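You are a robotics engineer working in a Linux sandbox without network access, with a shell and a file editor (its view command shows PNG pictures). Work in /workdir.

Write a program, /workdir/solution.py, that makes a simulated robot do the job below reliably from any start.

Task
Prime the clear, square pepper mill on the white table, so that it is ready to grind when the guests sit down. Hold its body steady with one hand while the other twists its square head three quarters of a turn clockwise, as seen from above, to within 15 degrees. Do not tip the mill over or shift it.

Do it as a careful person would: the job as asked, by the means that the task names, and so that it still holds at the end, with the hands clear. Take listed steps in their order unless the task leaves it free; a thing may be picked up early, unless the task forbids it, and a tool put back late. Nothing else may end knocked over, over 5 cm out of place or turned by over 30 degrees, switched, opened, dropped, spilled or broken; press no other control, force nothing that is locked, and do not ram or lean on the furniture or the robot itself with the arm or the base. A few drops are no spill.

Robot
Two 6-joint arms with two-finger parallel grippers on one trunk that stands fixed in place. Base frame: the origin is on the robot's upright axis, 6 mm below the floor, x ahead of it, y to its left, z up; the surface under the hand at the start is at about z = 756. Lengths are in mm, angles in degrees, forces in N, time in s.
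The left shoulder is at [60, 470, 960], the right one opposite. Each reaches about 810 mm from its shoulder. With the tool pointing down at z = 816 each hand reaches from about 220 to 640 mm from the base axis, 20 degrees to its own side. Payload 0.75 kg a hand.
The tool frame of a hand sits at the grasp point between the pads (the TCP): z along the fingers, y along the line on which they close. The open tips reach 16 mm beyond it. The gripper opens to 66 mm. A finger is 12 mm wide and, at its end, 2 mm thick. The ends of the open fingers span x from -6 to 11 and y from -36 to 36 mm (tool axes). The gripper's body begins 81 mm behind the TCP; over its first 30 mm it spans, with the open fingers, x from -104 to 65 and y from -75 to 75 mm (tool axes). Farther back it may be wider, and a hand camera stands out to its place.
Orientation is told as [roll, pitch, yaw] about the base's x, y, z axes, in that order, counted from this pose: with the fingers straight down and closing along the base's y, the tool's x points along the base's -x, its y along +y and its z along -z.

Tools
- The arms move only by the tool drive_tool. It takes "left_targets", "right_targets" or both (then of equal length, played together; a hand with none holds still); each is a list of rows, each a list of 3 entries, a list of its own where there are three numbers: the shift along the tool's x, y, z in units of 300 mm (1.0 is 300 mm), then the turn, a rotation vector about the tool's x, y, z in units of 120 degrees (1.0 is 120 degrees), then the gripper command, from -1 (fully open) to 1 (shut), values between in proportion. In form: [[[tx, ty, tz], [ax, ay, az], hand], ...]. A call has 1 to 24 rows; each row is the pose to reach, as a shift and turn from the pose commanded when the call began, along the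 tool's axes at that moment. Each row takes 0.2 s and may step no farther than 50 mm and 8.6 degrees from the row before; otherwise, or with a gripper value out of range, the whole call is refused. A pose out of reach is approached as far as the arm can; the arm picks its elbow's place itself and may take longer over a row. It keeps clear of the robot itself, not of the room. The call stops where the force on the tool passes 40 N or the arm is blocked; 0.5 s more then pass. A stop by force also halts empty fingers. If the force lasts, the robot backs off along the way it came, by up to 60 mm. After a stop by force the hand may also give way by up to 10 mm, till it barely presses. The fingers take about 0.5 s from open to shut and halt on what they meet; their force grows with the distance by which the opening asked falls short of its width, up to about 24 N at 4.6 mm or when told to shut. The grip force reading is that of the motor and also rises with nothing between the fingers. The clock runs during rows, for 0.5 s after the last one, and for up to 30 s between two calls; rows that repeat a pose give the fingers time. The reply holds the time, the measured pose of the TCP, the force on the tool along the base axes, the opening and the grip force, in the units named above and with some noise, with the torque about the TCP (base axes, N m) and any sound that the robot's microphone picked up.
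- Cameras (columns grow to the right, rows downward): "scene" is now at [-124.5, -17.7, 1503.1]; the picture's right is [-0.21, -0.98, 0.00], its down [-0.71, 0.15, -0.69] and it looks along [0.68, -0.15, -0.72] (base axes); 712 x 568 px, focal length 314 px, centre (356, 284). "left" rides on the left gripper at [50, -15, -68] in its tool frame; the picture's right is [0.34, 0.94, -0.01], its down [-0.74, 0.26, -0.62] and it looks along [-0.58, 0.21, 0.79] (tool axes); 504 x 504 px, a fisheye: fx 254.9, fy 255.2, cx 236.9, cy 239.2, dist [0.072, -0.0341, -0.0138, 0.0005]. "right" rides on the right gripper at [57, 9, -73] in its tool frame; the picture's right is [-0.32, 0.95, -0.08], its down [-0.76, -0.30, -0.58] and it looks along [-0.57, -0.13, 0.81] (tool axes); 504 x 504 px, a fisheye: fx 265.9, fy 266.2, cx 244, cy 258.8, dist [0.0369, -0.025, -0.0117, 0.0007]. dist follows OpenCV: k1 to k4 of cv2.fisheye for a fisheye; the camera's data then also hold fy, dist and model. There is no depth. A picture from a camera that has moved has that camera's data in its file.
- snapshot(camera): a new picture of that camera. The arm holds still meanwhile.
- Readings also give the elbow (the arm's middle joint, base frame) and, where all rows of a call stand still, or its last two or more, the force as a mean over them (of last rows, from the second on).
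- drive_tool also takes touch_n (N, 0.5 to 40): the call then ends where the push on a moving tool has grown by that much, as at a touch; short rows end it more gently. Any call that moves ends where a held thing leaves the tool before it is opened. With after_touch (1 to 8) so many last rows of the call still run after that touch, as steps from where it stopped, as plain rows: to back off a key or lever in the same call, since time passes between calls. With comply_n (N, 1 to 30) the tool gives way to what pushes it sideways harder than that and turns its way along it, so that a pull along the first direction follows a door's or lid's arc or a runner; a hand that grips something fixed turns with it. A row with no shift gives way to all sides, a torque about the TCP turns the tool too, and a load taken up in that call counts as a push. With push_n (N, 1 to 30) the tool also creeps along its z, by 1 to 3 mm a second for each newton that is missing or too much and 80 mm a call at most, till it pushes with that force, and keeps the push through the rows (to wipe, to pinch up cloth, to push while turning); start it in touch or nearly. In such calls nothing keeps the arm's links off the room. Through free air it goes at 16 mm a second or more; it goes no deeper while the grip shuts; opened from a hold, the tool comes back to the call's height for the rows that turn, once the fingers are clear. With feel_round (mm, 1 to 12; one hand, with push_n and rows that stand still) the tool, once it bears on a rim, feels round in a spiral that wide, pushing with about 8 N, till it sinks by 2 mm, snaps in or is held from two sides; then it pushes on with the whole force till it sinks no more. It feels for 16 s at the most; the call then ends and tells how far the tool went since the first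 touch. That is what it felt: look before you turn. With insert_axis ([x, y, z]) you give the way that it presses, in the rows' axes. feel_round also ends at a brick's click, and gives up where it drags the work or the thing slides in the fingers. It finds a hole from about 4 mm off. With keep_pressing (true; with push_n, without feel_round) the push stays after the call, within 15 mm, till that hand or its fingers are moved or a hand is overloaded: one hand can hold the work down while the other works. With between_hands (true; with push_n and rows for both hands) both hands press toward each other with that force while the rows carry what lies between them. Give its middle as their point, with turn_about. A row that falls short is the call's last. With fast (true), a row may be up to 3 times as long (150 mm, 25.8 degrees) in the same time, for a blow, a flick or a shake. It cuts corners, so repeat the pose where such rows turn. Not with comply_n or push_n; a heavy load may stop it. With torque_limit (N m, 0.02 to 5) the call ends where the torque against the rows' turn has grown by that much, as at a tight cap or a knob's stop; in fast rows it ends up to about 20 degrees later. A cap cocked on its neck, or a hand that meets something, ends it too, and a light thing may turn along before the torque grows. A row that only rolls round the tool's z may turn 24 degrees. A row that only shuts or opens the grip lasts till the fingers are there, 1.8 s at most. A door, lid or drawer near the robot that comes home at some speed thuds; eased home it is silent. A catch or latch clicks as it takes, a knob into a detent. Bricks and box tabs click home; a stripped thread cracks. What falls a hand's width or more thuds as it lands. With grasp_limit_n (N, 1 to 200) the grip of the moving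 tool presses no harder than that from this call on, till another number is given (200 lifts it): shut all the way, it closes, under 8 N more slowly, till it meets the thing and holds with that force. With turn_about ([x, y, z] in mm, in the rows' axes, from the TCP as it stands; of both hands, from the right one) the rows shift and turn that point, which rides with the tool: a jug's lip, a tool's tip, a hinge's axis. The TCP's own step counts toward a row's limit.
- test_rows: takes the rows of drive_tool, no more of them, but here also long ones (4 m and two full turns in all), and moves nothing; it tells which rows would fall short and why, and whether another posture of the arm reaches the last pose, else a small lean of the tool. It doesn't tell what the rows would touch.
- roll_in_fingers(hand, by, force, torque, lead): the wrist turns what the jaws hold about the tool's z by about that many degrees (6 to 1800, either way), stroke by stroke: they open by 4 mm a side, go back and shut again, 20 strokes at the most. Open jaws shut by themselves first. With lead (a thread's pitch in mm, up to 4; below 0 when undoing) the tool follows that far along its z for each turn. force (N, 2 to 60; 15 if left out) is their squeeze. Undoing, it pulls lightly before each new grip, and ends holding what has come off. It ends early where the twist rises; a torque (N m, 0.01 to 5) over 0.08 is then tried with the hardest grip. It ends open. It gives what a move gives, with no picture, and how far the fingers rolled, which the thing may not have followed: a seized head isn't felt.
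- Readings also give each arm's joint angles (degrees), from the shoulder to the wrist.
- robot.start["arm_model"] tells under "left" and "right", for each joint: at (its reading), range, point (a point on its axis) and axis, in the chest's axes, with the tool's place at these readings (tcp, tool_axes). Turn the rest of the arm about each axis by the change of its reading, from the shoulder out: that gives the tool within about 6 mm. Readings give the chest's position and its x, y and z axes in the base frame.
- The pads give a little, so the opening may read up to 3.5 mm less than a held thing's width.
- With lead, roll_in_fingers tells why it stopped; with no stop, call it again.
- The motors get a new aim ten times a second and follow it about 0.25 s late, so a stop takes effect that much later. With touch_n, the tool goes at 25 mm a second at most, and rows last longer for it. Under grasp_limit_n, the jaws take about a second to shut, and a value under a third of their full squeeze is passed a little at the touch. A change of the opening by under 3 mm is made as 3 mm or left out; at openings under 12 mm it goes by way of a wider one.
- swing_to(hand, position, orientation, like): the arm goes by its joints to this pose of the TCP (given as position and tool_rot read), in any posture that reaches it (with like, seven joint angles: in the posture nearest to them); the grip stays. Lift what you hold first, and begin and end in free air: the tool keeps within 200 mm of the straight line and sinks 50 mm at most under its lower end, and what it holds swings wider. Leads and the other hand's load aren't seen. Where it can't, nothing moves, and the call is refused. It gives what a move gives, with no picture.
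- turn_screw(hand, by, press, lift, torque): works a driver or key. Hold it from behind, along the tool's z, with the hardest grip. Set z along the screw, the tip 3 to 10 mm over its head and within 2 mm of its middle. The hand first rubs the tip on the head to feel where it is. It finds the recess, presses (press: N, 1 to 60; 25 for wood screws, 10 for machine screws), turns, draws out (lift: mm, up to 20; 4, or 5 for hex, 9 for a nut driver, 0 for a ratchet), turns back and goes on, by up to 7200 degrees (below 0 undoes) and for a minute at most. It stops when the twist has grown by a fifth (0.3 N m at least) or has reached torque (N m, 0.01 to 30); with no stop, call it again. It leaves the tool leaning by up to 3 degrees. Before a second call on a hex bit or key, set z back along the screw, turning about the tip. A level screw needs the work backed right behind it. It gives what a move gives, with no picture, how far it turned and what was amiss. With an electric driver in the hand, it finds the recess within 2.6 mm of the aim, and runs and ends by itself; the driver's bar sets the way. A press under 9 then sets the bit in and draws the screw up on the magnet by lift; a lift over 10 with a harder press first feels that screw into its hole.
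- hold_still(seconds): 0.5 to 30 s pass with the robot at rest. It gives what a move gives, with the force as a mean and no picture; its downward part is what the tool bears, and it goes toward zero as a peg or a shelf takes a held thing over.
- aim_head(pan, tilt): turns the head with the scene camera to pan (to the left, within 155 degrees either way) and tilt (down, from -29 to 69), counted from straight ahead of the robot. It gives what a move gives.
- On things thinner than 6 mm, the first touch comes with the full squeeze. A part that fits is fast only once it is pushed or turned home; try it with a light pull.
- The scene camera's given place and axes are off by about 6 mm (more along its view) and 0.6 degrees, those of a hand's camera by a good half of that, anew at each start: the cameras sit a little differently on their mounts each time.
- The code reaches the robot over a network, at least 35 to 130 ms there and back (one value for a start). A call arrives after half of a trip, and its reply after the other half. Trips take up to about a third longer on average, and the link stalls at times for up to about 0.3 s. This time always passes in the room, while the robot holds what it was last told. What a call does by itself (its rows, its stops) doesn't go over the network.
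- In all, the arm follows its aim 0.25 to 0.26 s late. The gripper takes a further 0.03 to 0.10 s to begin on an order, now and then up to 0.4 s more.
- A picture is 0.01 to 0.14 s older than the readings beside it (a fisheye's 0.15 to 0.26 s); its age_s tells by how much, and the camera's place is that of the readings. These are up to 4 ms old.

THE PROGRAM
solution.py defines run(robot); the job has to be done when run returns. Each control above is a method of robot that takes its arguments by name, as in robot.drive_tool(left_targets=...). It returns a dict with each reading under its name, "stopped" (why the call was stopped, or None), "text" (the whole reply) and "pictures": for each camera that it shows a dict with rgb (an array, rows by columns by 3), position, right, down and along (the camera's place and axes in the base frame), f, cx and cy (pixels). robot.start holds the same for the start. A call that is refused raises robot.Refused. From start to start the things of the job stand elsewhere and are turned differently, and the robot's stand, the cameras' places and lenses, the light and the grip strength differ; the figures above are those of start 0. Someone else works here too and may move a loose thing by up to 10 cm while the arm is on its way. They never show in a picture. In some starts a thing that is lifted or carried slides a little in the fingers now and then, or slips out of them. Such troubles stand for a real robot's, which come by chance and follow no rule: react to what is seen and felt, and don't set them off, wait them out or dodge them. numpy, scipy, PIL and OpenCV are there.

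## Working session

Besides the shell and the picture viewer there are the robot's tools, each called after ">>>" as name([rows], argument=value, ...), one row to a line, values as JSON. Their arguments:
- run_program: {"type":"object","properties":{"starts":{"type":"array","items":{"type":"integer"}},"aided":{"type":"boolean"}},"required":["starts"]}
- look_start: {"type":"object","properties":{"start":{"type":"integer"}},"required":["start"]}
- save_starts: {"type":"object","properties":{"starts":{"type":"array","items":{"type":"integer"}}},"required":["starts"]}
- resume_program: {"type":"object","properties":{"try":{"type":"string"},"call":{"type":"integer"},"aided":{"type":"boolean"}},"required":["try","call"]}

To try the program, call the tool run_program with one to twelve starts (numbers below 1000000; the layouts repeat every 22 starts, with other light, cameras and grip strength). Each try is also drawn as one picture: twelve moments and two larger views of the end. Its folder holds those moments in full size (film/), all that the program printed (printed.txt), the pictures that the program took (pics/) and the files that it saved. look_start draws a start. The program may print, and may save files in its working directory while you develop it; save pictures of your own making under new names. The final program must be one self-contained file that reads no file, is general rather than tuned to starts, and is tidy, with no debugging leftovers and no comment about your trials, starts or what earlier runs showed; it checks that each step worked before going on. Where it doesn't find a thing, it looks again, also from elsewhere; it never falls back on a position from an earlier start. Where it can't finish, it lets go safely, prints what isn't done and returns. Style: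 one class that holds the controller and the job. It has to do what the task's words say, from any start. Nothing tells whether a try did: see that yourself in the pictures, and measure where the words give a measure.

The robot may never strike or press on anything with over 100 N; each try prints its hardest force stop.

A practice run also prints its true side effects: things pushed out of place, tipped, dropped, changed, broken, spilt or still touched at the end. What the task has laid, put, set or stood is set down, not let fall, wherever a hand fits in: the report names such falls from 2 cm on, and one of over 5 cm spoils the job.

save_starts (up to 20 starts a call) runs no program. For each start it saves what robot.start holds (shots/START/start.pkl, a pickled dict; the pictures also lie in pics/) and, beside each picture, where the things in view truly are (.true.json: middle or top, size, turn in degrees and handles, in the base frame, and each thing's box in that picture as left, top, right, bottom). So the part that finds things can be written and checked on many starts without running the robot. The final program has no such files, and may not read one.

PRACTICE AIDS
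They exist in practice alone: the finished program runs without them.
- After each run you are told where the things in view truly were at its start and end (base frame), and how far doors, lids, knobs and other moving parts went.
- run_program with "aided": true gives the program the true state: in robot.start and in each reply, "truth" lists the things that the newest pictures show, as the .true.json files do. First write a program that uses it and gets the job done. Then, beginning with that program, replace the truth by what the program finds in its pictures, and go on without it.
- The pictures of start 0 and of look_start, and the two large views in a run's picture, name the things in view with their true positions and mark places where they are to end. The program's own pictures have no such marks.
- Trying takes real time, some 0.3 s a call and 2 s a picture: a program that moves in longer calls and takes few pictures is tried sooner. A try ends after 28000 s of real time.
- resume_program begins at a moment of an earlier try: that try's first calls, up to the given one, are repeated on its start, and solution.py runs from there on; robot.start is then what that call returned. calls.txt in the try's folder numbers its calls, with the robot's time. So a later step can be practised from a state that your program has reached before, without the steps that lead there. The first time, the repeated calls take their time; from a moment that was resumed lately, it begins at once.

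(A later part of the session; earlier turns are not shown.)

```bash
cd /workdir && cat -n dev/main.py | sed -n 470,900p
```

```text
   470	            normal = unit(np.cross(end - start, start - eye) if on_outline else outward)
   471	            normal = normal * ROUNDING * np.sign(normal @ outward)
   472	            edges.extend((piece - MIDDLE * UP, 0.35 if on_outline else 1.0)
   473	                         for piece in self.line(start + normal, end + normal, pieces))
   474	
   475	        for i in range(4):
   476	            face, along = faces[i], faces[(i + 1) % 4]
   477	            corner, half = flat * (face + along), (flat - 2) * along
   478	            if facing[i] != facing[(i + 1) % 4]:
   479	                add(corner + (bottom + 4) * UP, corner + (top - 4) * UP, corner, round((top - bottom) / 17), True)
   480	            if facing[i] or eye[2] > top:
   481	                centre = flat * face + (top - ROUNDING) * UP
   482	                add(centre - half, centre + half, face + UP, 3, facing[i] != (eye[2] > top))
   483	            if facing[i] and bottom == 0:
   484	                centre = flat * face + ROUNDING * UP
   485	                add(centre - half, centre + half, face - UP, 3, True)
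   486	        return edges
   487	
   488	    def edge_marks(self, pic, pieces, dark):
   489	        """Look across each piece for edges: dark-to-light steps if dark is set, else any faint mark.
   490	
   491	        Returns the pieces' normals in the picture, and the offsets and weights of their four best marks.
   492	        """
   493	        at = self.project(pic, pieces)
   494	        along = at[:, -1] - at[:, 0]
   495	        normals = unit(along[:, ::-1] * [-1, 1])
   496	        offsets = np.arange(-10, 10.01, 0.25)
   497	        grid = at[:, :, None] + offsets[:, None] * normals[:, None, None]
   498	        profile = map_coordinates(pic.grey, [grid[..., 1], grid[..., 0]], order=1, mode="nearest").mean(1)
   499	        signal = 4 * gaussian_filter1d(profile, 2, axis=1, order=1, mode="nearest")
   500	        if dark:
   501	            strength = (signal / (profile.max(1, keepdims=True) + 20) - 0.015) / 0.08
   502	        else:
   503	            signal = gaussian_filter1d(np.hypot(signal, 1.1 * np.gradient(signal, 0.25, axis=1)), 2, axis=1)
   504	            strength = (signal / (np.quantile(signal, 0.4, axis=1, keepdims=True) + 0.15) - 1.2) / 2
   505	        peak = (signal > np.roll(signal, 1, 1)) & (signal >= np.roll(signal, -1, 1)) & (np.abs(offsets) < 8)
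   506	        trust = self.pixel(pic.usable, at).all(1) * np.minimum(np.linalg.norm(along, axis=1) / 8, 1)
   507	        weights = np.clip(strength, 0, 1) * peak * trust[:, None]
   508	        best = np.argsort(-weights, 1)[:, :4]
   509	        return normals, offsets[best], np.take_along_axis(weights, best, 1)
   510	
   511	    def match(self, pic, pose, edges, dark):
   512	        """The marks near edges that ride with a pose, and how a change of that pose moves the edges."""
   513	        pieces = np.array([piece for piece, _ in edges])
   514	        normals, offsets, weights = self.edge_marks(pic, pieces @ pose[1].T + pose[0], dark)
   515	        poses = [pose] + [moved(pose, step) for step in 0.01 * np.eye(6)]
   516	        points = np.array([pieces[:, SAMPLES // 2] @ axes.T + place for place, axes in poses])
   517	        at = self.project(pic, points)
   518	        scale = pic.focal[0] / np.linalg.norm(points[0] - pic.place, axis=1)
   519	        blur = np.hypot(0.3 if dark else 0.5, scale * [vague for _, vague in edges])
   520	        return SimpleNamespace(jac=((at[1:] - at[0]) * normals).sum(-1).T / 0.01,
   521	                               offsets=offsets, weights=weights, blur=blur[:, None])
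   522	
   523	    @staticmethod
   524	    def eye(pic, pose):
   525	        """The camera's place, told from the foot of a mill with this pose."""
   526	        return (pic.place - pose[0]) @ pose[1] + MIDDLE * UP
   527	
   528	    @staticmethod
   529	    def align(match, prior, off, step, widths):
   530	        """The step that lays the edges on their marks, and the information that they give."""
   531	        for width in widths:
   532	            blur = match.blur * width
   533	            miss = match.offsets - (match.jac @ step)[:, None]
   534	            belief = match.weights * np.exp(-0.5 * (miss / (1.6 * blur)) ** 2)
   535	            belief = belief / (belief.sum(1, keepdims=True) + 0.15) / blur ** 2
   536	            info = match.jac.T @ (match.jac * belief.sum(1, keepdims=True))
   537	            step = step + np.linalg.solve(info + prior, match.jac.T @ (belief * miss).sum(1) - prior @ (off + step))
   538	        return step, info
   539	
   540	    @staticmethod
   541	    def support(match, steps):
   542	        """How much of the edges lies on marks after each of these steps."""
   543	        miss = match.offsets - (steps @ match.jac.T)[..., None]
   544	        return (match.weights * np.exp(-0.5 * (miss / (1.6 * match.blur)) ** 2)).max(-1).sum(-1)
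   545	
   546	    def fit_core(self, pic, guess, cov):
   547	        """The mill's pose but for its yaw, near a guess; None if its core doesn't show there."""
   548	        prior = np.linalg.inv(cov)
   549	        best = (-1.0, guess)
   550	        for spread in (1.5, 0.7, 0.3):
   551	            around = best[1]
   552	            for turn in self.random.multivariate_normal(np.zeros(3), cov[3:, 3:], 8) * [1, 1, 0] * min(spread, 1):
   553	                axes = rot(turn) @ around[1]
   554	                places = self.random.multivariate_normal(around[0], cov[:3, :3] * spread ** 2, 700)
   555	                score = sum(self.core_score(pic, places, axes[:, 2], gap) for gap in (2.5, 5)) / 2
   556	                off = places - guess[0]
   557	                score -= 0.002 * (off @ np.linalg.inv(cov[:3, :3]) * off).sum(1)
   558	                if score.max() > best[0]:
   559	                    best = (score.max(), (places[score.argmax()], axes))
   560	        pose = best[1]
   561	        for widths in ((8, 6, 4, 3), (4, 3, 2, 1.5)):
   562	            match = self.match(pic, pose, self.core_edges(self.eye(pic, pose)), dark=True)
   563	            step, info = self.align(match, prior, difference(pose, guess), np.zeros(6), widths)
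   564	            pose = moved(pose, step)
   565	        self.dbg_core = (best[0], self.core_score(pic, pose[0][None], pose[1][:, 2], 2.5)[0]) #DBG
   566	        if self.core_score(pic, pose[0][None], pose[1][:, 2], 2.5)[0] < 0.25:
   567	            return None
   568	        return pose, info
   569	
   570	    def yaw_merits(self, pic):
   571	        """How well the clear parts' edges fit a picture: by the body's yaw (rows) and the head's (columns)."""
   572	        steps = self.random.multivariate_normal(np.zeros(6), pic.scatter, 600, method="eigh")
   573	        eye = self.eye(pic, pic.mill)
   574	        body, head = (
   575	            np.array([self.support(self.match(pic, pic.mill, self.box_edges(eye, *part, yaw), dark=False), steps)
   576	                      for yaw in YAWS])
   577	            for part in ((0, BODY_TOP), (HEAD_BOTTOM, HEAD_TOP)))
   578	        return (body[:, None] + head).max(-1)
   579	
   580	    # ------------------------------------------------------------------ the filter
   581	
   582	    def begin_estimate(self, middle, eye):
   583	        """Start afresh from a place that was seen from eye."""
   584	        self.anchor = (middle, np.eye(3))
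   585	        self.state = np.r_[np.zeros(6), ARM_MEAN, ARM_MEAN]
   586	        self.cov = np.diag(np.r_[11, 11, 3, 0.1, 0.1, 0.1, ARM_SPREAD, ARM_SPREAD] ** 2)
   587	        ray = (middle - eye) / (middle - eye)[2]
   588	        self.cov[:3, :3] += 10 ** 2 * np.outer(ray, ray)
   589	
   590	    def mill(self):
   591	        return moved(self.anchor, self.state[:6])
   592	
   593	    def correct(self, jac, miss, noise):
   594	        gain = self.cov @ jac.T @ np.linalg.inv(jac @ self.cov @ jac.T + noise)
   595	        self.state = self.state + gain @ miss
   596	        self.cov = self.cov - gain @ jac @ self.cov
   597	        self.cov = (self.cov + self.cov.T) / 2
   598	        self.anchor, self.state[:6] = self.mill(), 0
   599	
   600	    def loosen(self, shift):
   601	        """Allow for the mill having slid by about this much."""
   602	        self.cov[:2, :2] += shift ** 2 * np.eye(2)
   603	
   604	    def expected(self, pic):
   605	        """How the mill should appear in a picture, and how that changes with the state."""
   606	        def view(state):
   607	            return self.as_seen(pic, moved(self.anchor, state[:6]), state)
   608	
   609	        guess = view(self.state)
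   610	        steps = 0.01 * np.eye(len(self.state))
   611	        return guess, np.array([difference(view(self.state + step), guess) for step in steps]).T / 0.01
   612	
   613	    def sight_fingers(self, pic):
   614	        """Learn where the camera sits on its hand from the open fingers' outline."""
   615	        pieces = np.concatenate([
   616	            self.line(a + 0.1 * (b - a), b + 0.1 * (a - b), n)
   617	            for outline in (FINGER_OUTLINE[::-1], FINGER_OUTLINE * [1, -1, 1])
   618	            for a, b, n in zip(outline, outline[1:], (4, 2, 4))])
   619	        place, axes = pic.tool
   620	        normals = self.edge_marks(pic, pieces @ axes.T + place, dark=True)[0]
   621	        shifts = block(*[np.arange(-11, 12)] * 3)
   622	        at = self.project(pic, (pieces[:, SAMPLES // 2] + shifts[:, None]) @ axes.T + place)
   623	        score = sum(np.clip(self.pixel(pic.log, at + gap * normals) - self.pixel(pic.log, at - gap * normals),
   624	                            -0.2, 0.6).mean(1) for gap in (2, 5)) / 2
   625	        if score.max() < 0.42:
   626	            return
   627	        pose = (place + axes @ shifts[score.argmax()], axes)
   628	        match = self.match(pic, pose, [(piece, 0.1) for piece in pieces], dark=True)
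   629	        prior = np.diag([0.1] * 3 + [1e4] * 3)
   630	        step, _ = self.align(match, prior, np.zeros(6), np.zeros(6), (4, 3, 2, 1.5))
   631	        jac = np.eye(len(self.state))[ARM_STATE[pic.camera] + 12:][:3]
   632	        shift = (place - pose[0] - step[:3]) @ axes
   633	        print('fingers', pic.camera, shift, score.max()) #DBG
   634	        self.correct(jac, shift - jac @ self.state, np.diag([1.2, 0.7, 1.5]) ** 2)
   635	
   636	    def look(self, hand, fingers=False):
   637	        """Find the mill with a hand's camera and learn from that; returns the picture."""
   638	        pic = self.picture(hand)
   639	        if fingers:
   640	            self.sight_fingers(pic)
   641	        self.mask_hands(pic)
   642	        guess, jac = self.expected(pic)
   643	        cov = jac @ self.cov @ jac.T
   644	        fit = self.fit_core(pic, guess, 2 * cov + np.diag([4, 4, 2, 1, 1, 1]) ** 2)
   645	        if fit is None:
   646	            dbg_look(self, pic, guess, None, None) #DBG
   647	            raise self.Lost(f"the {hand} camera doesn't show the mill")
   648	        pic.mill, info = fit
   649	        depth = 0.015 * (pic.mill[0] - pic.place)
   650	        pic.scatter = 2 * np.linalg.inv(info + 0.01 * np.eye(6))
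   651	        pic.scatter[:3, :3] += np.outer(depth, depth)
   652	        noise = pic.scatter + np.diag([0.7, 0.7, 0.7, 0.4, 0.4, 0.4]) ** 2
   653	        miss = difference(pic.mill, guess)
   654	        surprise = miss @ np.linalg.solve(cov + noise, miss)
   655	        dbg_look(self, pic, guess, pic.mill, surprise) #DBG
   656	        if surprise > 80:
   657	            raise self.Lost("the mill has moved")
   658	        self.correct(jac, miss, noise * max(1, surprise / 15))
   659	        pic.scatter = np.linalg.inv(np.linalg.inv(pic.scatter) + np.diag([0, 0, 0, 0.3, 0.3, 2]))
   660	        return pic
   661	
   662	    # ------------------------------------------------------------- finding the mill
   663	
   664	    def spot(self, pic):
   665	        """The mill's middle in a picture of the scene camera, or None."""
   666	        places = block(np.arange(-300, 1000, 6), np.arange(-1400, 1400, 6), (TABLE_HEIGHT + MIDDLE,))
   667	        across = unit(np.cross(places - pic.place, UP))
   668	        at = self.project(pic, places - 15 * UP + np.array([0, -30, 30])[:, None, None] * across)
   669	        shade = self.pixel(pic.log, at)
   670	        white = np.quantile(pic.log, 0.97) - 0.7
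   671	        beside = shade[1:].min(0)
   672	        places = places[self.pixel(pic.usable, at).all(0) & (beside > shade[0] + 0.35) & (beside > white)]
   673	        if not len(places):
   674	            return None
   675	        places = (places[:, None] + block((-1.5, 1.5), (-1.5, 1.5), (0,))).reshape(-1, 3)
   676	        score = sum(self.core_score(pic, places, UP, gap) for gap in (5, 9)) / 2
   677	        dbg_spot(self, places, score) #DBG
   678	        return places[score.argmax()] if score.max() > 0.38 else None
   679	
   680	    def find_mill(self, shot=None):
   681	        """Find the mill with the scene camera; if need be with the hands parked and the head turned about."""
   682	        for aim in (None, (0, 48), (-45, 40), (45, 40), (-85, 35), (85, 35)):
   683	            if aim == (0, 48):
   684	                self.park()
   685	            if aim:
   686	                self.read(self.robot.aim_head(pan=aim[0], tilt=aim[1]))
   687	            pic = self.picture("scene", None if aim else shot)
   688	            middle = self.spot(pic)
   689	            if middle is not None:
   690	                self.begin_estimate(middle, pic.place)
   691	                return
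   692	        raise self.Failed("the mill isn't to be seen")
   693	
   694	    def outward(self, hand):
   695	        """The bearing from a shoulder to the mill."""
   696	        return bearing(self.mill()[0] - self.arms[hand].points[1])
   697	
   698	    def lookout(self, hand, aside, away, above, dip):
   699	        """A pose from which a hand looks down on the mill, turned to its own side by aside."""
   700	        toward = rot(UP * (self.outward(hand) + (aside if hand == "right" else -aside)))
   701	        return self.mill()[0] + toward @ [-away, 0, above], toward @ rot([0, dip - 90, 0]) @ FINGERS_DOWN
   702	
   703	    def survey(self):
   704	        """Look down on the mill from several sides, to learn how its body and its head are turned."""
   705	        for hand in HANDS:
   706	            if np.linalg.norm(self.mill()[0] - self.arms[hand].points[1]) > 850:
   707	                raise self.Failed(f"the mill stands beyond the {hand} arm's reach and may not be shifted")
   708	        self.swing_both({hand: self.lookout(hand, 0, 150, 190, 70) for hand in HANDS})
   709	        pics = [self.look(hand, fingers=True) for hand in HANDS]
   710	        for hand, watcher in (HANDS, HANDS[::-1]):
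   711	            for aside in (-15, 30):
   712	                self.swing(hand, self.lookout(hand, aside, 115, 160, 55))
   713	                pics.append(self.look(hand, fingers=True))
   714	            self.look(watcher)
   715	        merits = sum(self.yaw_merits(pic) for pic in pics)
   716	        off = wrap(YAWS - YAWS[:, None] - self.head_start + self.turned, 90)
   717	        body, head = np.unravel_index(np.argmax(merits - np.minimum((off / 3) ** 2, 12)), merits.shape)
   718	        dbg_yaw(self, merits, off, body, head) #DBG
   719	        self.anchor = (self.anchor[0], self.anchor[1] @ rot(UP * YAWS[body]))
   720	        if self.touched:
   721	            self.turned -= off[body, head]
   722	        elif abs(off[body, head]) > 6:
   723	            self.head_start += off[body, head]
   724	
   725	    # -------------------------------------------------------------------- planning
   726	
   727	    def aim(self, role, heading, back=0.0, lift=0.0, nod=0.0):
   728	        """A hand's pose for its grip, turned by heading about the mill's axis and drawn back."""
   729	        middle, axes = self.mill()
   730	        tool = axes @ rot(UP * heading) @ rot([0, role.dip + nod - 90, 0]) @ FINGERS_DOWN
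   731	        return middle + (role.height + lift - MIDDLE) * axes[:, 2] - (role.short + back) * tool[:, 2], tool
   732	
   733	    def ease(self, hand, q):
   734	        """How far an arm is from its full stretch and its joints' ends, in mm or the like."""
   735	        if q is None:
   736	            return -np.inf
   737	        return min(self.slack(hand, q) - 8, 6 * (np.abs(q[:, None] - self.arms[hand].limits).min() - 1.5))
   738	
   739	    def holds(self, hand):
   740	        """The ways in which a hand can hold the body."""
   741	        yaw = bearing(self.mill()[1][:, 0])
   742	        for heading in (0, 90, 180, 270):
   743	            if abs(wrap(yaw + heading - self.outward(hand))) > 90:
   744	                continue
   745	            for dip, height in ((30, 85), (30, 66), (22, 85), (22, 66), (15, 85), (15, 74), (8, 82)):
   746	                for short in (5, 11):
   747	                    role = SimpleNamespace(hand=hand, heading=heading, dip=dip, height=height, short=short)
   748	                    role.q = self.posture(hand, self.aim(role, heading))
   749	                    role.ease = self.ease(hand, role.q)
   750	                    if role.ease > 0 and abs(role.q[4]) > 12:
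   751	                        role.cost = 15 / role.ease + 0.03 * short - 0.01 * dip
   752	                        yield role
   753	
   754	    def twists(self, hand):
   755	        """The arcs through which a hand can carry the head. Shutting jaws make up for a short one."""
   756	        straight = wrap(self.outward(hand) - bearing(self.mill()[1][:, 0]))
   757	        headings = {i: 5 * (round(straight / 5) + i) for i in range(-22, 23)}
   758	        for dip, (short, span) in product((32, 24, 15, 8), ((6, 90), (12, 80))):
   759	            role = SimpleNamespace(hand=hand, dip=dip, height=148 - 0.15 * dip, short=short, span=span)
   760	            joints = {0: self.posture(hand, self.aim(role, headings[0]))}
   761	            if joints[0] is None or abs(joints[0][4]) < 10:
   762	                continue
   763	            for i in sorted(headings, key=abs)[1:]:
   764	                last = joints[i - np.sign(i)]
   765	                joints[i] = None if last is None else self.joints_for(hand, self.aim(role, headings[i]), last)
   766	            eases = {i: self.ease(hand, q) for i, q in joints.items()}
   767	            for i, end in headings.items():
   768	                ease = min(eases.get(i + k, 0) for k in range(span // 5 + 1))
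   769	                if ease > 0:
   770	                    cost = 30 / ease + 8 / (abs(joints[0][4]) - 5) + 0.3 * (end % 90 != 0) + 0.1 * (90 - span)
   771	                    yield SimpleNamespace(**vars(role), end=end, q=joints[i], cost=cost,
   772	                                          ease=ease, bend=joints[0][4], #DBG
   773	                                          )
   774	
   775	    def plan(self):
   776	        """Share the work between the hands so that both reach well and keep clear of each other."""
   777	        plans = []
   778	        for holder, twister in (HANDS, HANDS[::-1]):
   779	            tree, cloud = cKDTree(self.hand_cloud(holder)), self.hand_cloud(twister)
   780	            pairs = product(list(self.holds(holder)), list(self.twists(twister)))
   781	            for hold, twist in sorted(pairs, key=lambda pair: pair[0].cost + pair[1].cost):
   782	                if plans and hold.cost + twist.cost + 0.7 > min(plan[0] for plan in plans):
   783	                    break
   784	                side = wrap(hold.heading - twist.end - twist.span / 2)
   785	                if abs(side) < twist.span / 2 + 55:
   786	                    continue
   787	                place, axes = self.aim(hold, hold.heading)
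   788	                nearest = self.aim(twist, twist.end + twist.span * (side > 0))
   789	                points = (cloud @ nearest[1].T + nearest[0] - place) @ axes
   790	                gap = min(tree.query(points, distance_upper_bound=50)[0].min(), 50)
   791	                if gap > 10:
   792	                    plans.append((hold.cost + twist.cost + 30 / (gap - 8), hold, twist))
   793	                    plans[-1] += (gap,) #DBG
   794	        if not plans:
   795	            raise self.Setback("the hands can't both get at the mill where it stands")
   796	        dbg_plan(self, plans) #DBG
   797	        self.hold, self.twist = min(plans, key=lambda plan: plan[0])[1:3]
   798	
   799	    # --------------------------------------------------------------------- the job
   800	
   801	    def heading(self):
   802	        """The twisting hand's heading about the mill's axis, within half a turn of the strokes' end."""
   803	        across = self.true_pose(self.twist.hand)[1][:, 1] @ self.mill()[1]
   804	        return self.twist.end + wrap(bearing(across) - 90 - self.twist.end)
   805	
   806	    def circle(self, heading, *stand_off):
   807	        """Take the open twisting hand round the mill to a heading."""
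   808	        first = self.heading()
   809	        headings = np.linspace(first, heading, int(abs(heading - first) / 5) + 2)[1:]
   810	        self.follow(self.twist.hand, [self.aim(self.twist, h, *stand_off) for h in headings])
   811	
   812	    def take_hold(self):
   813	        """Bring both hands up and grip the body. Whichever hand waits watches that the mill stays put."""
   814	        hold, twist = self.hold, self.twist
   815	        self.swing(hold.hand, self.aim(hold, hold.heading, 160, 10, 10), hold.q)
   816	        self.look(twist.hand)
   817	        self.look(hold.hand)
   818	        self.move(hold.hand, self.aim(hold, hold.heading, 120))
   819	        self.look(hold.hand)
   820	        self.swing(twist.hand, self.aim(twist, twist.end, 160, -20), twist.q)
   821	        self.look(twist.hand)
   822	        self.move(twist.hand, self.aim(twist, twist.end, 110, -35))
   823	        for share in (0, 0.5, 1):
   824	            self.circle(twist.end + share * twist.span, 110, -35)
   825	            self.look(twist.hand)
   826	        self.look(hold.hand)
   827	        self.arms[hold.hand].close_by = True
   828	        self.move(hold.hand, self.aim(hold, hold.heading, 60))
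   829	        self.look(twist.hand)
   830	        self.look(hold.hand)
   831	        self.grip(hold, hold.heading)
   832	        self.loosen(3)
   833	        try:
   834	            self.look(twist.hand)
   835	        except self.Lost:
   836	            pass
   837	        self.move(twist.hand, self.aim(twist, twist.end + twist.span, 110))
   838	
   839	    def grip(self, role, heading):
   840	        """Slide the open fingers over the mill from close by and shut them."""
   841	        self.settle(role.hand, self.aim(role, heading, 45))
   842	        self.settle(role.hand, self.aim(role, heading), 7)
   843	        self.set_grip(role.hand, SHUT)
   844	        self.check_grips()
   845	
   846	    def check_grips(self):
   847	        """Shut fingers must lie flat on two sides of the mill."""
   848	        for hand, arm in self.arms.items():
   849	            width = self.reading[hand + "_grip_width"]
   850	            if arm.grip == SHUT and abs(width - 2 * HALF_WIDTH) > 5:
   851	                raise self.Setback(f"the {hand} hand's grip is {width:.0f} mm wide")
   852	
   853	    def stroke(self):
   854	        """Grip the head, carry it round as far as the arc or the job allows, and let go."""
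   855	        twist = self.twist
   856	        face = twist.end + 5 + (self.head_start - self.turned - twist.end - 5) % 90
   857	        first = min(face, twist.end + twist.span)
   858	        last = min(max(face - (TURN - self.turned), twist.end), first + 30)
   859	        self.arms[twist.hand].close_by = self.touched = True
   860	        self.move(twist.hand, self.aim(twist, self.heading(), 65))
   861	        self.circle(first, 65)
   862	        self.grip(twist, first)
   863	        place, axes = self.true_pose(twist.hand)
   864	        pivot = self.mill()[0] + (twist.height - MIDDLE) * UP
   865	        pivot -= (pivot - place) @ axes[:, 1] * axes[:, 1]
   866	        sweep = last - self.heading()
   867	        turns = [rot(UP * angle) for angle in np.linspace(0, sweep, int(abs(sweep) / 3) + 2)[1:]]
   868	        try:
   869	            for k in range(0, len(turns), 11):
   870	                self.follow(twist.hand, [(pivot + turn @ (place - pivot), turn @ axes) for turn in turns[k:k + 11]])
   871	                self.check_grips()
   872	        finally:
   873	            self.turned += face - self.heading()
   874	        self.release(twist.hand, 65)
   875	
   876	    def release(self, hand, distance):
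   877	        """Open a hand and draw it straight back."""
   878	        if self.arms[hand].grip != OPEN:
   879	            self.set_grip(hand, OPEN)
   880	        place, axes = self.true_pose(hand)
   881	        self.move(hand, (place - distance * axes[:, 2], axes), 8)
   882	
   883	    def let_go(self):
   884	        """Take the hands off the mill, the holding one last."""
   885	        for role in (self.twist, self.hold):
   886	            if role and self.arms[role.hand].close_by:
   887	                gap = np.linalg.norm((self.true_pose(role.hand)[0] - self.mill()[0])[:2])
   888	                self.release(role.hand, max(170 - gap, 10))
   889	                self.arms[role.hand].close_by = False
   890	
   891	    def park(self):
   892	        """Raise the hands to the sides, out of the way and out of the scene camera's view."""
   893	        axes = rot([0, -20, 0]) @ FINGERS_DOWN
   894	        self.swing_both({hand: (np.array([320.0, y, 1120]), axes) for hand, y in zip(HANDS, (330, -330))})
   895	
   896	    def work(self):
   897	        self.find_mill(self.robot.start["pictures"]["scene"])
   898	        for _ in range(3):
   899	            try:
   900	                self.survey()
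```

```bash
cd /workdir && cat dev/dbg.py dev/build.sh dev/ed.py dev/sum.sh dev/show.py dev/dry.py dev/offplan.py; ls dev; ls
```

```text
# ---- development logging
import pickle, time, traceback
np.set_printoptions(suppress=True, linewidth=250, formatter={'float': lambda x: '%5.1f' % x})
LOOKS = []
ODD = True
def dbg_truth(s):
    t = {x['name']: x for x in (s.reading.get('truth') or [])}
    if 'pepper mill' not in t: return ''
    m = t['pepper mill']
    return 'MILL %s yaw %s tilt %s head %s' % ([int(v) for v in m['centre']], m['yaw'], m['tilt'], t.get('pepper mill head', {}).get('now'))
def dbg_move(s, hand, q, run, goal, tag='move'):
    r = s.reading
    print('%5s %s t%5.1f' % (tag, hand[0], r['t']), 'err', difference(s.true_pose(hand), goal), 'dq', s.arms[hand].q - q, ''.join('+' if x > .15 else '-' if x < -.15 else '.' for x in run),
          'w', r['left_grip_width'], r['right_grip_width'], 'F%3.0f' % np.linalg.norm(r[hand + '_force']), dbg_truth(s))
def dbg_shot(s, pic, shot):
    pic.n = len(LOOKS)
    LOOKS.append(dict(hand=pic.camera, shot=dict(shot), reading={k: v for k, v in s.reading.items() if k not in ('pictures', 'text')}, turned=s.turned,
                      stage=[f.name for f in traceback.extract_stack()][-4:][0], grips=[a.grip for a in s.arms.values()], guess=None, pose=None))
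def dbg_look(s, pic, guess, pose, surprise):
    LOOKS[pic.n].update(guess=guess, pose=pose, usable=pic.usable)
    if pose is None: print(' look', pic.camera[0], '#%d LOST %.2f %.2f' % (pic.n, *s.dbg_core)); return
    print(' look %s #%d' % (pic.camera[0], pic.n), 'miss', difference(pose, guess), 'surprise %.0f core %.2f %.2f' % (surprise, *s.dbg_core))
def dbg_yaw(s, merits, off, body, head):
    b0 = bearing(s.mill()[1][:, 0]); fb, fh = np.unravel_index(merits.argmax(), merits.shape)
    print('YAW body %.1f off %.1f margin %.1f | free body %.1f off %.1f gain %.1f | reckoned %.1f' % ((b0 + YAWS[body]) % 90, off[body, head],
          merits[body, head] - merits[(np.abs(wrap(YAWS - YAWS[body], 90)) > 9)[:, None] & (np.abs(off) < 4)].max(), (b0 + YAWS[fb]) % 90, off[fb, fh], merits.max() - merits[body, head], s.turned), dbg_truth(s))
def dbg_spot(s, places, score):
    b = places[score.argmax()]; far = np.linalg.norm(places - b, axis=1) > 80
    print(' spot', b, '%.2f next %.2f' % (score.max(), score[far].max() if far.any() else 0), len(places))
def dbg_plan(s, plans):
    c, h, t, gap = min(plans, key=lambda p: p[0]); yaw = bearing(s.mill()[1][:, 0])
    print('PLAN cost %.2f hold %s hd %.0f dip %d/%d/%d ease %.0f q %s | twist dip %d span %d end %.0f (%d) ease %.0f bend %.0f gap %.0f' % (c, h.hand, wrap(h.heading + yaw), h.dip, h.height, h.short, h.ease, np.int32(h.q), t.dip, t.span, wrap(t.end + yaw), t.end % 90, t.ease, t.bend, gap))
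def run(robot):
    global TURN
    if ODD: TURN = 270 + [0, 0, -35, -22, -12, 12, 22, 35][int(robot.start['left_position'][0] * 10) % 8]; print('TURN', TURN)
    job = MillPrimer(robot); t0 = time.process_time()
    try: job.run()
    except Exception: print(traceback.format_exc())
    for h in HANDS:
        print(h, 'lags', job.arms[h].lags[0], job.arms[h].lags[1], 'cal', None if job.state is None else job.state[ARM_STATE[h]:][:18])
    print('cpu %.0f' % (time.process_time() - t0))
    pickle.dump(dict(start=dict(robot.start), looks=LOOKS), open('looks.pkl', 'wb'))
    print(' ' * 2600)
#!/bin/bash
cd /workdir
if [ "$1" = final ]; then grep -v '#DBG' dev/main.py > solution.py; else cat dev/main.py dev/dbg.py > solution.py; fi
cat dev/main.py dev/dbg.py > dev/sol_dbg.py
python3 -m py_compile solution.py
P='/workdir/dev/main.py'
def cut(a,b,new):
    s=open(P).read(); i=s.index(a); j=s.index(b,i) if b else len(s); open(P,'w').write(s[:i]+new+s[j:])
def rep(a,b):
    s=open(P).read(); assert s.count(a)==1,(a,s.count(a)); open(P,'w').write(s.replace(a,b))
#!/bin/bash
for d in $(ls -d /workdir/runs/$1_start* | sort -V); do echo "== $(basename $d)"; grep -E "TURN|PLAN|YAW|STOP|LOST|over|Error|Failed|Setback|done" $d/printed.txt | sed 's/stopped in row.*measured one//' | cut -c1-190; grep -E '^ look' $d/printed.txt | grep -v LOST | python3 -c "
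import sys,re
print('  looks',' '.join('%s%.0f/%s'%(l.split()[1],sum(float(x)**2 for x in re.search(r'\[(.*?)\]',l).group(1).split()[:3])**.5,re.search(r'surprise (\d+)',l).group(1)) for l in sys.stdin))"; done
import sys; sys.path.insert(0,'/workdir/dev')
from sol_dbg import *
s0=pickle.load(open('/workdir/shots/0/start.pkl','rb')); J=MillPrimer(SimpleNamespace(start=s0))
def load(run): return pickle.load(open(f'/workdir/runs/{run}/looks.pkl','rb'))['looks']
def revive(L):
    p=J.picture(L['hand'],L['shot']); p.rgb=L['shot']['rgb']; p.usable=L.get('usable',p.usable); return p
def tile(p,poses,label,size=480,head=None):
    pose=[x for x in poses if x is not None][0]
    pts=J.project(p,block((-45,45),(-45,45),(-85,125))@pose[1].T+pose[0]); c=(pts.min(0)+pts.max(0))/2; h=max(np.ptp(pts,axis=0))/2
    k=size/(2*h); M=np.array([[k,0,-k*(c[0]-h)],[0,k,-k*(c[1]-h)]])
    im=cv2.warpAffine(np.uint8(p.rgb),M,(size,size),flags=cv2.INTER_CUBIC); m=cv2.warpAffine(p.usable,M,(size,size),flags=cv2.INTER_NEAREST)
    cs,_=cv2.findContours(m,cv2.RETR_LIST,cv2.CHAIN_APPROX_NONE); cv2.drawContours(im,cs,-1,(0,90,255),1)
    for pose,col in zip(poses,((255,200,0),(0,255,0),(255,0,255))):
        if pose is None: continue
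        eye=(p.place-pose[0])@pose[1]+MIDDLE*UP
        e=J.core_edges(eye)+J.box_edges(eye,0,BODY_TOP)+([] if head is None else J.box_edges(eye,HEAD_BOTTOM,HEAD_TOP,head))
        for piece,_ in e:
            for a in J.project(p,piece[[1,5]]@pose[1].T+pose[0]):
                cv2.circle(im,tuple(np.int32(M@np.r_[a,1])),1,col,-1)
    cv2.putText(im,label,(4,16),0,0.55,(255,255,0),2); cv2.putText(im,label,(4,16),0,0.55,(0,0,0),1)
    return im
def sheet(ts,out,cols=3):
    while len(ts)%cols: ts.append(ts[0]*0)
    cv2.imwrite(out,np.vstack([np.hstack(ts[i:i+cols]) for i in range(0,len(ts),cols)])[...,::-1])
if __name__=='__main__':
    ts=[]
    for a in sys.argv[1:]:
        run,ids=a.split(':'); Ls=load(run)
        for i in ids.split(','):
            L=Ls[int(i)]; ts.append(tile(revive(L),(L['guess'],L['pose']),f"{run} #{i} {L['hand']}"))
    sheet(ts,'/workdir/dev/v.png')
import sys,os,json; sys.path.insert(0,'/workdir/dev')
import sol_dbg
from sol_dbg import *
for n in ('dbg_move','dbg_yaw'): setattr(sol_dbg,n,lambda *a,**k:None)
class Dry(MillPrimer):
    def setup(s,true,yaw):
        s.true,s.yaw,s.log=true,yaw,[]; s.cl={h:s.hand_cloud(h)[::3] for h in HANDS}; s.reading=dict(s.reading)
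    def pts(s,h,q):
        (p,a),P,_=s.chain(h,q); return np.r_[s.cl[h]@a.T+p,np.linspace(P[2],P[4],12)]
    def path(s,h,qs,tag):
        o=[x for x in HANDS if x!=h][0]; tree=cKDTree(s.pts(o,s.arms[o].q)); m=[]
        for q in qs:
            p=s.pts(h,q); d=p-s.true+MIDDLE*UP
            m.append((np.hypot(np.maximum(np.hypot(d[:,0],d[:,1])-34,0),np.maximum(d[:,2]-174,0)).min(),d[:,2].min(),tree.query(p,distance_upper_bound=200)[0].min(),s.slack(h,q),np.abs(q[:,None]-s.arms[h].limits).min()))
        s.log.append((tag,h[0],np.minimum(np.min(m,0),999),np.abs(np.diff(qs,axis=0)).max() if len(qs)>1 else 0)); s.arms[h].q=qs[-1]
    def swing_joints(s,h,q):
        s.path(h,np.linspace(s.arms[h].q,q,15),'S:'+[f.name for f in traceback.extract_stack() if not f.name.startswith('swing')][-1])
    def follow(s,h,poses,retries=0):
        qs=[s.arms[h].q]
        for p in poses:
            qs.append(s.joints_for(h,p,qs[-1]))
            if qs[-1] is None: raise RuntimeError('follow reach '+str([f.name for f in traceback.extract_stack()][-4:]))
        s.path(h,np.array(qs),'F')
    def set_grip(s,h,g): s.arms[h].grip=g; s.reading[h+'_grip_width']=50 if g>0 else 66
    def look(s,h,**k): return None
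    def find_mill(s,shot=None): s.begin_estimate(s.true,np.array([0,0,1500.]))
    def yaw_merits(s,pic):
        y=s.yaw-bearing(s.mill()[1][:,0]); return -wrap(YAWS[:,None]-y,90)**2-wrap(YAWS-y+s.turned,90)**2
for i in map(int,sys.argv[1:]):
    st=pickle.load(open(f'/workdir/shots/{i}/start.pkl','rb')); t=json.load(open(f'/workdir/shots/{i}/pics/000_scene.true.json'))['things'][0]
    j=Dry(SimpleNamespace(start=st,Refused=KeyError)); j.setup(np.r_[t['centre'][:2],t['foot_top_z'][0]+65],t['yaw']); print(i,end=' ')
    try: j.run()
    except Exception as e: print('   EXC',repr(e))
    print('    swings(mill,table,other):',' '.join('%s%s%d/%d/%d'%(tag[2],h,*m[:3]) for tag,h,m,_ in j.log if tag!='F'))
    F=[l for l in j.log if l[0]=='F']
    if F: print('    follows min table/other/slack/limit',np.min([l[2] for l in F],0)[1:],'max step',max(l[3] for l in F).round())
import sys,os,json; sys.path.insert(0,'/workdir/dev')
from sol_dbg import *
for i in sorted(map(int,os.listdir('/workdir/shots')))[:22]:
    s=pickle.load(open(f'/workdir/shots/{i}/start.pkl','rb'))
    t=json.load(open(f'/workdir/shots/{i}/pics/000_scene.true.json'))['things'][0]
    j=MillPrimer(SimpleNamespace(start=s)); pic=j.picture('scene',s['pictures']['scene'])
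    true=np.r_[t['centre'][:2],t['foot_top_z'][0]+65]; t0=time.time()
    print(i,true[:2],end=' ')
    if sys.argv[1]=='spot': m=j.spot(pic); continue
    j.begin_estimate(true,pic.place); j.anchor=(true,rot(UP*t['yaw']))
    try: j.plan()
    except j.Setback as e: print(e)
    print('   %.1fs'%(time.time()-t0),end='')
base.py
build.sh
dbg.py
dry.py
ed.py
fit0.py
fit1.py
main.py
main_v1.py
offplan.py
show.py
sol_dbg.py
sum.sh
v.png
viz.py
__pycache__
dev
pics
runs
shots
solution.py
start0
```

```bash
cd /workdir && cat -n dev/main.py | sed -n 895,940p; bash dev/sum.sh 009; python3 dev/offplan.py plan
```

```text
   895	
   896	    def work(self):
   897	        self.find_mill(self.robot.start["pictures"]["scene"])
   898	        for _ in range(3):
   899	            try:
   900	                self.survey()
   901	                if self.touched: return #DBG
   902	                if abs(self.turned - TURN) < TOLERANCE - 5:
   903	                    return
   904	                self.plan()
   905	                self.take_hold()
   906	                for _ in range(5):
   907	                    if abs(self.turned - TURN) > 4:
   908	                        self.stroke()
   909	                self.let_go()
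   910	                self.loosen(5)
   911	            except (self.Setback, self.robot.Refused) as trouble:
   912	                print(f"Starting over: {trouble}.")
   913	                self.let_go()
   914	                self.park()
   915	                self.find_mill()
   916	        raise self.Failed("it went wrong too often")
   917	
   918	    def run(self):
   919	        self.work()
   920	        self.park()
   921	
   922	
   923	def run(robot):
   924	    MillPrimer(robot).run()
== 009_start1
TURN 235
YAW body 82.5 off 0.0 margin 35.3 | free body 82.5 off 2.5 gain 0.6 | reckoned 0.0 MILL [426, 120, 815] yaw -98.0 tilt 0 head -0.0
PLAN cost 2.29 hold right hd 83 dip 8/82/5 ease 46 q [ 49  60  68 -53 -44  36] | twist dip 15 span 90 end -97 (0) ease 172 bend -47 gap 28
YAW body 82.5 off 0.3 margin 57.4 | free body 82.5 off 0.3 gain 0.0 | reckoned 235.3 MILL [428, 118, 815] yaw -98.0 tilt 0 head 236.2
  looks l15/1 r17/1 l5/1 l4/1 r2/0 r2/0 r6/1 l2/1 l2/0 r9/5 r5/4 l5/2 l4/5 l4/3 l2/2 r4/1 l1/1 r3/2 l1/1 l4/0 r3/1 l3/1 l4/1 r3/0 r3/6 r2/2 l3/1
== 009_start3
TURN 292
YAW body 25.0 off 0.0 margin 13.6 | free body 25.0 off -2.5 gain 0.0 | reckoned 0.0 MILL [475, 9, 820] yaw -65.0 tilt 0 head 0.0
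PLAN cost 3.76 hold left hd -65 dip 8/82/5 ease 108 q [ 40  50  94 -34 -52  17] | twist dip 15 span 80 end 25 (0) ease 38 bend -29 gap 29
Starting over: the right hand's grip is 1 mm wide.
YAW body 27.5 off 0.0 margin 9.5 | free body 25.0 off 32.5 gain 8.6 | reckoned 270.0 MILL [489, -4, 820] yaw -65.0 tilt 0 head 239.9
  looks l26/2 r25/3 l4/1 l5/2 r5/1 r12/4 r1/0 l1/1 r1/1 l19/20 l2/1 r16/6 r2/3 r6/8 r4/6 l1/0 r1/1 l1/0 r1/0 l27/2 r25/3 l4/1 l5/2 r2/1 r11/4 r5/1 l2/2
== 009_start5
TURN 258
YAW body 25.0 off 0.0 margin 39.4 | free body 25.0 off 0.0 gain 0.0 | reckoned 0.0 MILL [397, 151, 816] yaw 25.0 tilt 0 head 0.0
PLAN cost 4.75 hold left hd -65 dip 8/82/5 ease 164 q [ 30  38 131 -42 -76   7] | twist dip 15 span 80 end 25 (0) ease 19 bend -19 gap 29
STOP  slack 28.853864059125954
Starting over: the right hand's grip is 0 mm wide.
YAW body 17.5 off 42.4 margin 57.0 | free body 17.5 off 42.4 gain 0.0 | reckoned 179.9 MILL [420, 145, 816] yaw 17.0 tilt 0 head 136.6
  looks l17/1 r24/2 l12/3 l3/1 r5/1 r7/3 r4/1 l2/1 r2/2 l6/3 l4/2 r11/3 r2/4 r4/4 r2/1 l3/1 r1/1 l4/2 r1/1 l21/1 r26/2 l11/3 l3/0 r5/1 r6/3 r3/0 l1/0
== 009_start7
TURN 235
YAW body 20.0 off 0.0 margin 7.4 | free body 20.0 off 0.0 gain 0.0 | reckoned 0.0 MILL [537, 9, 818] yaw 109.0 tilt 0 head -0.0
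PLAN cost 4.88 hold left hd -70 dip 8/82/11 ease 77 q [ 32  55  81 -50 -51  34] | twist dip 15 span 80 end 15 (85) ease 24 bend -23 gap 29
YAW body 22.5 off 5.0 margin 19.2 | free body 20.0 off 10.0 gain 1.7 | reckoned 235.0 MILL [537, 8, 818] yaw 109.0 tilt 0 head 223.8
  looks l24/2 r31/3 l3/1 l5/1 r4/3 r3/1 r4/3 l1/1 r1/0 l9/3 l1/0 r11/3 r1/1 r4/3 r2/2 l0/0 r1/0 l0/0 r1/1 l2/0 r4/1 l2/2 l1/0 r4/0 r4/1 r2/0 l1/0
== 009_start8
TURN 235
YAW body 82.5 off 0.0 margin 31.9 | free body 82.5 off -2.5 gain 0.4 | reckoned 0.0 MILL [424, -131, 810] yaw 82.0 tilt 0 head -0.0
PLAN cost 3.92 hold left hd -98 dip 30/66/11 ease 13 q [ 48  66  44  65  46 -88] | twist dip 24 span 90 end 27 (35) ease 111 bend -35 gap 24
YAW body 82.5 off 0.3 margin 36.8 | free body 82.5 off 0.3 gain 0.0 | reckoned 235.3 MILL [424, -132, 810] yaw 82.0 tilt 0 head 234.7
  looks l33/2 r20/1 l7/4 l6/3 r2/0 r3/1 r3/1 l2/4 r2/1 l5/6 l3/3 r5/1 r2/1 r2/1 r6/7 l1/1 r4/2 l2/1 r4/1 l6/1 r3/4 l4/7 l3/3 r2/0 r2/1 r2/2 l2/1
== 009_start11
TURN 235
YAW body 80.0 off 0.0 margin 37.3 | free body 80.0 off 0.0 gain 0.0 | reckoned 0.0 MILL [418, 5, 805] yaw 169.0 tilt 0 head -0.0
PLAN cost 2.22 hold right hd 80 dip 8/82/5 ease 107 q [ 42  50  97 -52 -59  23] | twist dip 15 span 90 end -100 (0) ease 117 bend -40 gap 28
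YAW body 80.0 off -2.5 margin 45.1 | free body 80.0 off -2.5 gain 0.0 | reckoned 235.0 MILL [419, 4, 805] yaw 170.0 tilt 0 head 236.9
  looks l27/2 r23/5 l9/2 l8/3 r8/2 r9/2 r6/2 l1/0 l1/0 r4/1 r3/1 l3/1 l4/5 l4/4 l2/1 r2/0 l1/1 r3/1 l2/1 l4/0 r3/1 l3/1 l4/1 r2/1 r1/1 r1/0 l3/0
== 009_start13
TURN 282
YAW body 85.0 off 0.0 margin 37.0 | free body 85.0 off 2.5 gain 0.4 | reckoned 0.0 MILL [351, -11, 804] yaw -93.0 tilt 0 head 0.0
PLAN cost 2.04 hold left hd -95 dip 22/66/5 ease 141 q [ 44  45  99 -72 -51  36] | twist dip 8 span 90 end 35 (40) ease 89 bend -55 gap 33
 look r #17 LOST 0.27 0.24
Starting over: the right camera doesn't show the mill.
YAW body 87.5 off 0.0 margin 29.7 | free body 0.0 off -2.5 gain 0.5 | reckoned 0.0 MILL [351, -11, 804] yaw -93.0 tilt 0 head 0.0
PLAN cost 2.06 hold left hd -92 dip 22/66/5 ease 146 q [ 43  44 102 -66 -50  25] | twist dip 8 span 90 end 33 (35) ease 98 bend -55 gap 32
Starting over: the right hand doesn't get to its place.
YAW body 87.5 off 0.0 margin 32.6 | free body 87.5 off 0.0 gain 0.0 | reckoned 0.0 MILL [355, -12, 804] yaw -93.0 tilt 0 head 0.0
  looks l29/3 r17/1 l7/2 l6/4 r5/0 r4/1 r4/2 l2/2 r1/1 l6/2 l8/13 r7/2 r3/5 r2/2 r3/4 l5/3 l42/8 r17/1 l16/10 l27/42 r4/0 r3/1 r4/2 l11/36 r3/6 l13/33 l7/37 r7/6 r3/1 r3/1 r2/0 l5/23 r2/0 l6/25 r5/2 l30/3 r33/3 l7/3 l5/2 r12/50 r15/12 r18/27 l1/1
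== 009_start15
TURN 282
YAW body 2.5 off 0.0 margin 34.1 | free body 2.5 off 0.0 gain 0.0 | reckoned 0.0 MILL [457, 25, 809] yaw 4.0 tilt 0 head 0.0
PLAN cost 2.38 hold right hd 93 dip 8/82/5 ease 60 q [ 35  58  75 -70 -62  43] | twist dip 15 span 90 end -87 (0) ease 101 bend -38 gap 28
YAW body 2.5 off -0.5 margin 47.0 | free body 2.5 off -0.5 gain 0.0 | reckoned 282.0 MILL [458, 24, 809] yaw 4.0 tilt 0 head 283.6
  looks l26/2 r13/1 l3/0 l5/2 r3/0 r6/1 r4/1 l1/0 l1/0 r3/1 r0/1 l5/1 l5/4 l4/6 l2/1 r2/2 l2/1 r4/3 l2/1 l3/0 r2/0 l3/1 l2/1 r1/0 r2/0 r3/3 l1/0
== 009_start16
TURN 292
YAW body 10.0 off 0.0 margin 37.9 | free body 10.0 off 0.0 gain 0.0 | reckoned 0.0 MILL [348, 7, 817] yaw -170.0 tilt 0 head 0.0
PLAN cost 2.02 hold right hd 100 dip 22/66/5 ease 144 q [ 40  44  97 -75 -53  37] | twist dip 8 span 90 end -120 (50) ease 101 bend -49 gap 33
Starting over: the left hand doesn't get to its place.
YAW body 10.0 off 0.0 margin 39.3 | free body 10.0 off 0.0 gain 0.0 | reckoned 0.0 MILL [349, 7, 817] yaw -170.0 tilt 0 head 0.0
  looks l51/5 r15/1 l14/9 l5/2 r1/0 r8/2 r4/1 l1/0 l1/0 r7/1 r2/1 l9/6 l3/2 l7/8 l3/2 r2/1 l1/1 r3/2 l1/0 l43/3 r17/1 l9/6 l6/2 r1/0 r8/2 r3/0 l3/5
== 009_start17
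TURN 292
YAW body 20.0 off 0.0 margin 5.7 | free body 20.0 off 0.0 gain 0.0 | reckoned 0.0 MILL [573, 33, 819] yaw 18.0 tilt 0 head 0.0
PLAN cost 8.04 hold left hd -70 dip 8/82/11 ease 64 q [ 27  57  74 -54 -51  37] | twist dip 15 span 80 end 5 (75) ease 15 bend -18 gap 16
YAW body 20.0 off 4.4 margin 12.8 | free body 20.0 off 9.4 gain 3.9 | reckoned 291.9 MILL [576, 36, 819] yaw 19.0 tilt 0 head 279.8
  looks l24/2 r16/2 l4/1 l4/2 r1/0 r4/2 r4/0 l3/3 r4/6 l7/3 l2/2 r20/11 r4/9 r2/2 r4/10 l2/0 r2/2 l2/1 r1/1 l6/1 r2/1 l6/7 l3/1 r1/0 r2/2 r2/4 l3/1
== 009_start19
TURN 270
YAW body 87.5 off 0.0 margin 27.6 | free body 87.5 off 0.0 gain 0.0 | reckoned 0.0 MILL [334, -74, 802] yaw 84.0 tilt 0 head 0.0
PLAN cost 2.00 hold left hd -92 dip 22/66/5 ease 127 q [ 50  47  93 -60 -45  36] | twist dip 15 span 90 end 33 (35) ease 139 bend -51 gap 32
 look r #19 LOST 0.33 0.23
YAW body 87.5 off 0.1 margin 38.4 | free body 87.5 off 0.1 gain 0.0 | reckoned 270.1 MILL [335, -75, 802] yaw 86.0 tilt 0 head 269.4
  looks l25/2 r25/2 l4/0 l2/0 r2/1 r6/1 r2/1 l2/1 r1/1 l7/2 l4/6 r4/1 r2/2 r5/4 r2/1 l3/1 r1/0 l4/3 l2/0 r1/1 l1/0 l2/1 r1/0 r2/4 r1/0 l0/0
== 009_start21
TURN 282
YAW body 12.5 off 0.0 margin 39.3 | free body 12.5 off 0.0 gain 0.0 | reckoned 0.0 MILL [502, 1, 820] yaw -167.0 tilt 0 head -0.0
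PLAN cost 2.93 hold left hd -78 dip 8/82/5 ease 77 q [ 34  55  80 -57 -52  34] | twist dip 15 span 90 end 12 (0) ease 37 bend -30 gap 28
YAW body 12.5 off -0.6 margin 45.0 | free body 15.0 off -3.1 gain 0.4 | reckoned 281.9 MILL [505, 2, 820] yaw -167.0 tilt 0 head 282.8
  looks l29/2 r15/1 l8/2 l5/1 r3/0 r6/1 r3/1 l1/0 r2/1 l7/3 l1/1 r8/2 r3/4 r1/1 r4/4 l1/0 r1/0 l2/1 r1/0 l3/0 r2/0 l3/0 l3/0 r3/1 r2/0 r2/2 l3/1
0 [512.0  25.0] PLAN cost 2.95 hold left hd -84 dip 8/82/5 ease 80 q [ 29  55  78 -68 -59  42] | twist dip 15 span 90 end 6 (0) ease 39 bend -25 gap 28
   3.6s1 [426.0 120.0] PLAN cost 2.21 hold right hd 82 dip 8/82/5 ease 59 q [ 49  58  70 -50 -44  36] | twist dip 15 span 90 end -98 (0) ease 174 bend -47 gap 28
   4.2s2 [394.0 -712.0] the hands can't both get at the mill where it stands
   1.8s3 [475.0   9.0] PLAN cost 3.52 hold left hd -65 dip 8/82/5 ease 128 q [ 40  47  97 -31 -52  17] | twist dip 15 span 80 end 25 (0) ease 51 bend -31 gap 29
   3.8s4 [452.0  38.0] PLAN cost 2.27 hold right hd 82 dip 8/82/5 ease 82 q [ 40  54  83 -54 -54  32] | twist dip 15 span 90 end -98 (0) ease 115 bend -39 gap 28
   3.2s5 [397.0 151.0] PLAN cost 4.50 hold left hd -65 dip 8/82/5 ease 176 q [ 28  37 131 -37 -74   6] | twist dip 15 span 80 end 25 (0) ease 21 bend -20 gap 29
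   3.3s6 [507.0  12.0] PLAN cost 2.75 hold left hd -84 dip 8/82/5 ease 75 q [ 31  56  77 -67 -58  41] | twist dip 15 span 90 end 6 (0) ease 50 bend -28 gap 28
   2.3s7 [537.0   9.0] PLAN cost 4.46 hold left hd -71 dip 8/82/11 ease 87 q [ 32  54  81 -52 -50  33] | twist dip 15 span 80 end 14 (85) ease 34 bend -25 gap 29
   2.5s8 [424.0 -131.0] PLAN cost 2.71 hold left hd -98 dip 22/66/11 ease 24 q [ 46  64  51 -95 -47  72] | twist dip 15 span 90 end 22 (30) ease 129 bend -49 gap 32
   3.3s9 [468.0  -4.0] PLAN cost 2.49 hold left hd -103 dip 22/66/5 ease 57 q [ 32  58  64 -98 -62  61] | twist dip 15 span 90 end 7 (20) ease 88 bend -34 gap 30
   2.9s10 [ 87.0 -1118.0] the hands can't both get at the mill where it stands
   1.7s11 [418.0   5.0] PLAN cost 2.21 hold right hd 79 dip 8/82/5 ease 119 q [ 40  48  99 -45 -58  21] | twist dip 15 span 90 end -101 (0) ease 117 bend -39 gap 28
   4.0s12 [510.0  94.0] PLAN cost 2.76 hold right hd 75 dip 8/82/5 ease 35 q [ 42  62  60 -55 -40  43] | twist dip 15 span 90 end -105 (0) ease 63 bend -37 gap 28
   2.8s13 [351.0 -11.0] PLAN cost 2.04 hold left hd -93 dip 22/66/5 ease 151 q [ 44  43 101 -66 -49  33] | twist dip 8 span 90 end 32 (35) ease 104 bend -56 gap 32
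   5.3s14 [537.0 -14.0] PLAN cost 3.41 hold left hd -81 dip 8/82/5 ease 47 q [ 32  60  66 -68 -53  47] | twist dip 15 span 90 end 9 (0) ease 26 bend -27 gap 28
   2.1s15 [457.0  25.0] PLAN cost 2.39 hold right hd 94 dip 8/82/5 ease 63 q [ 35  57  74 -73 -62  44] | twist dip 15 span 90 end -86 (0) ease 96 bend -37 gap 28
   5.2s16 [348.0   7.0] PLAN cost 1.97 hold right hd 100 dip 22/66/5 ease 153 q [ 42  42  98 -77 -53  39] | twist dip 8 span 90 end -120 (50) ease 112 bend -54 gap 33
   4.6s17 [573.0  33.0] PLAN cost 7.26 hold left hd -72 dip 8/82/11 ease 70 q [ 28  56  74 -61 -51  40] | twist dip 15 span 80 end 8 (80) ease 10 bend -18 gap 24
   1.5s18 [445.0   7.0] PLAN cost 2.28 hold right hd 86 dip 8/82/5 ease 102 q [ 36  51  88 -61 -59  33] | twist dip 15 span 90 end -94 (0) ease 110 bend -35 gap 28
   3.5s19 [334.0 -74.0] PLAN cost 1.98 hold left hd -96 dip 22/66/5 ease 121 q [ 50  48  90 -69 -45  40] | twist dip 15 span 90 end 29 (35) ease 154 bend -53 gap 32
   6.5s20 [414.0 -18.0] PLAN cost 2.25 hold right hd 100 dip 22/66/5 ease 124 q [ 34  47  88 -88 -57  47] | twist dip 8 span 90 end -110 (60) ease 79 bend -46 gap 31
   3.9s21 [502.0   1.0] PLAN cost 2.89 hold right hd 103 dip 22/66/5 ease 31 q [  30   63   52 -102  -65   69] | twist dip 15 span 90 end -92 (75) ease 73 bend -29 gap 29
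   2.6s
```

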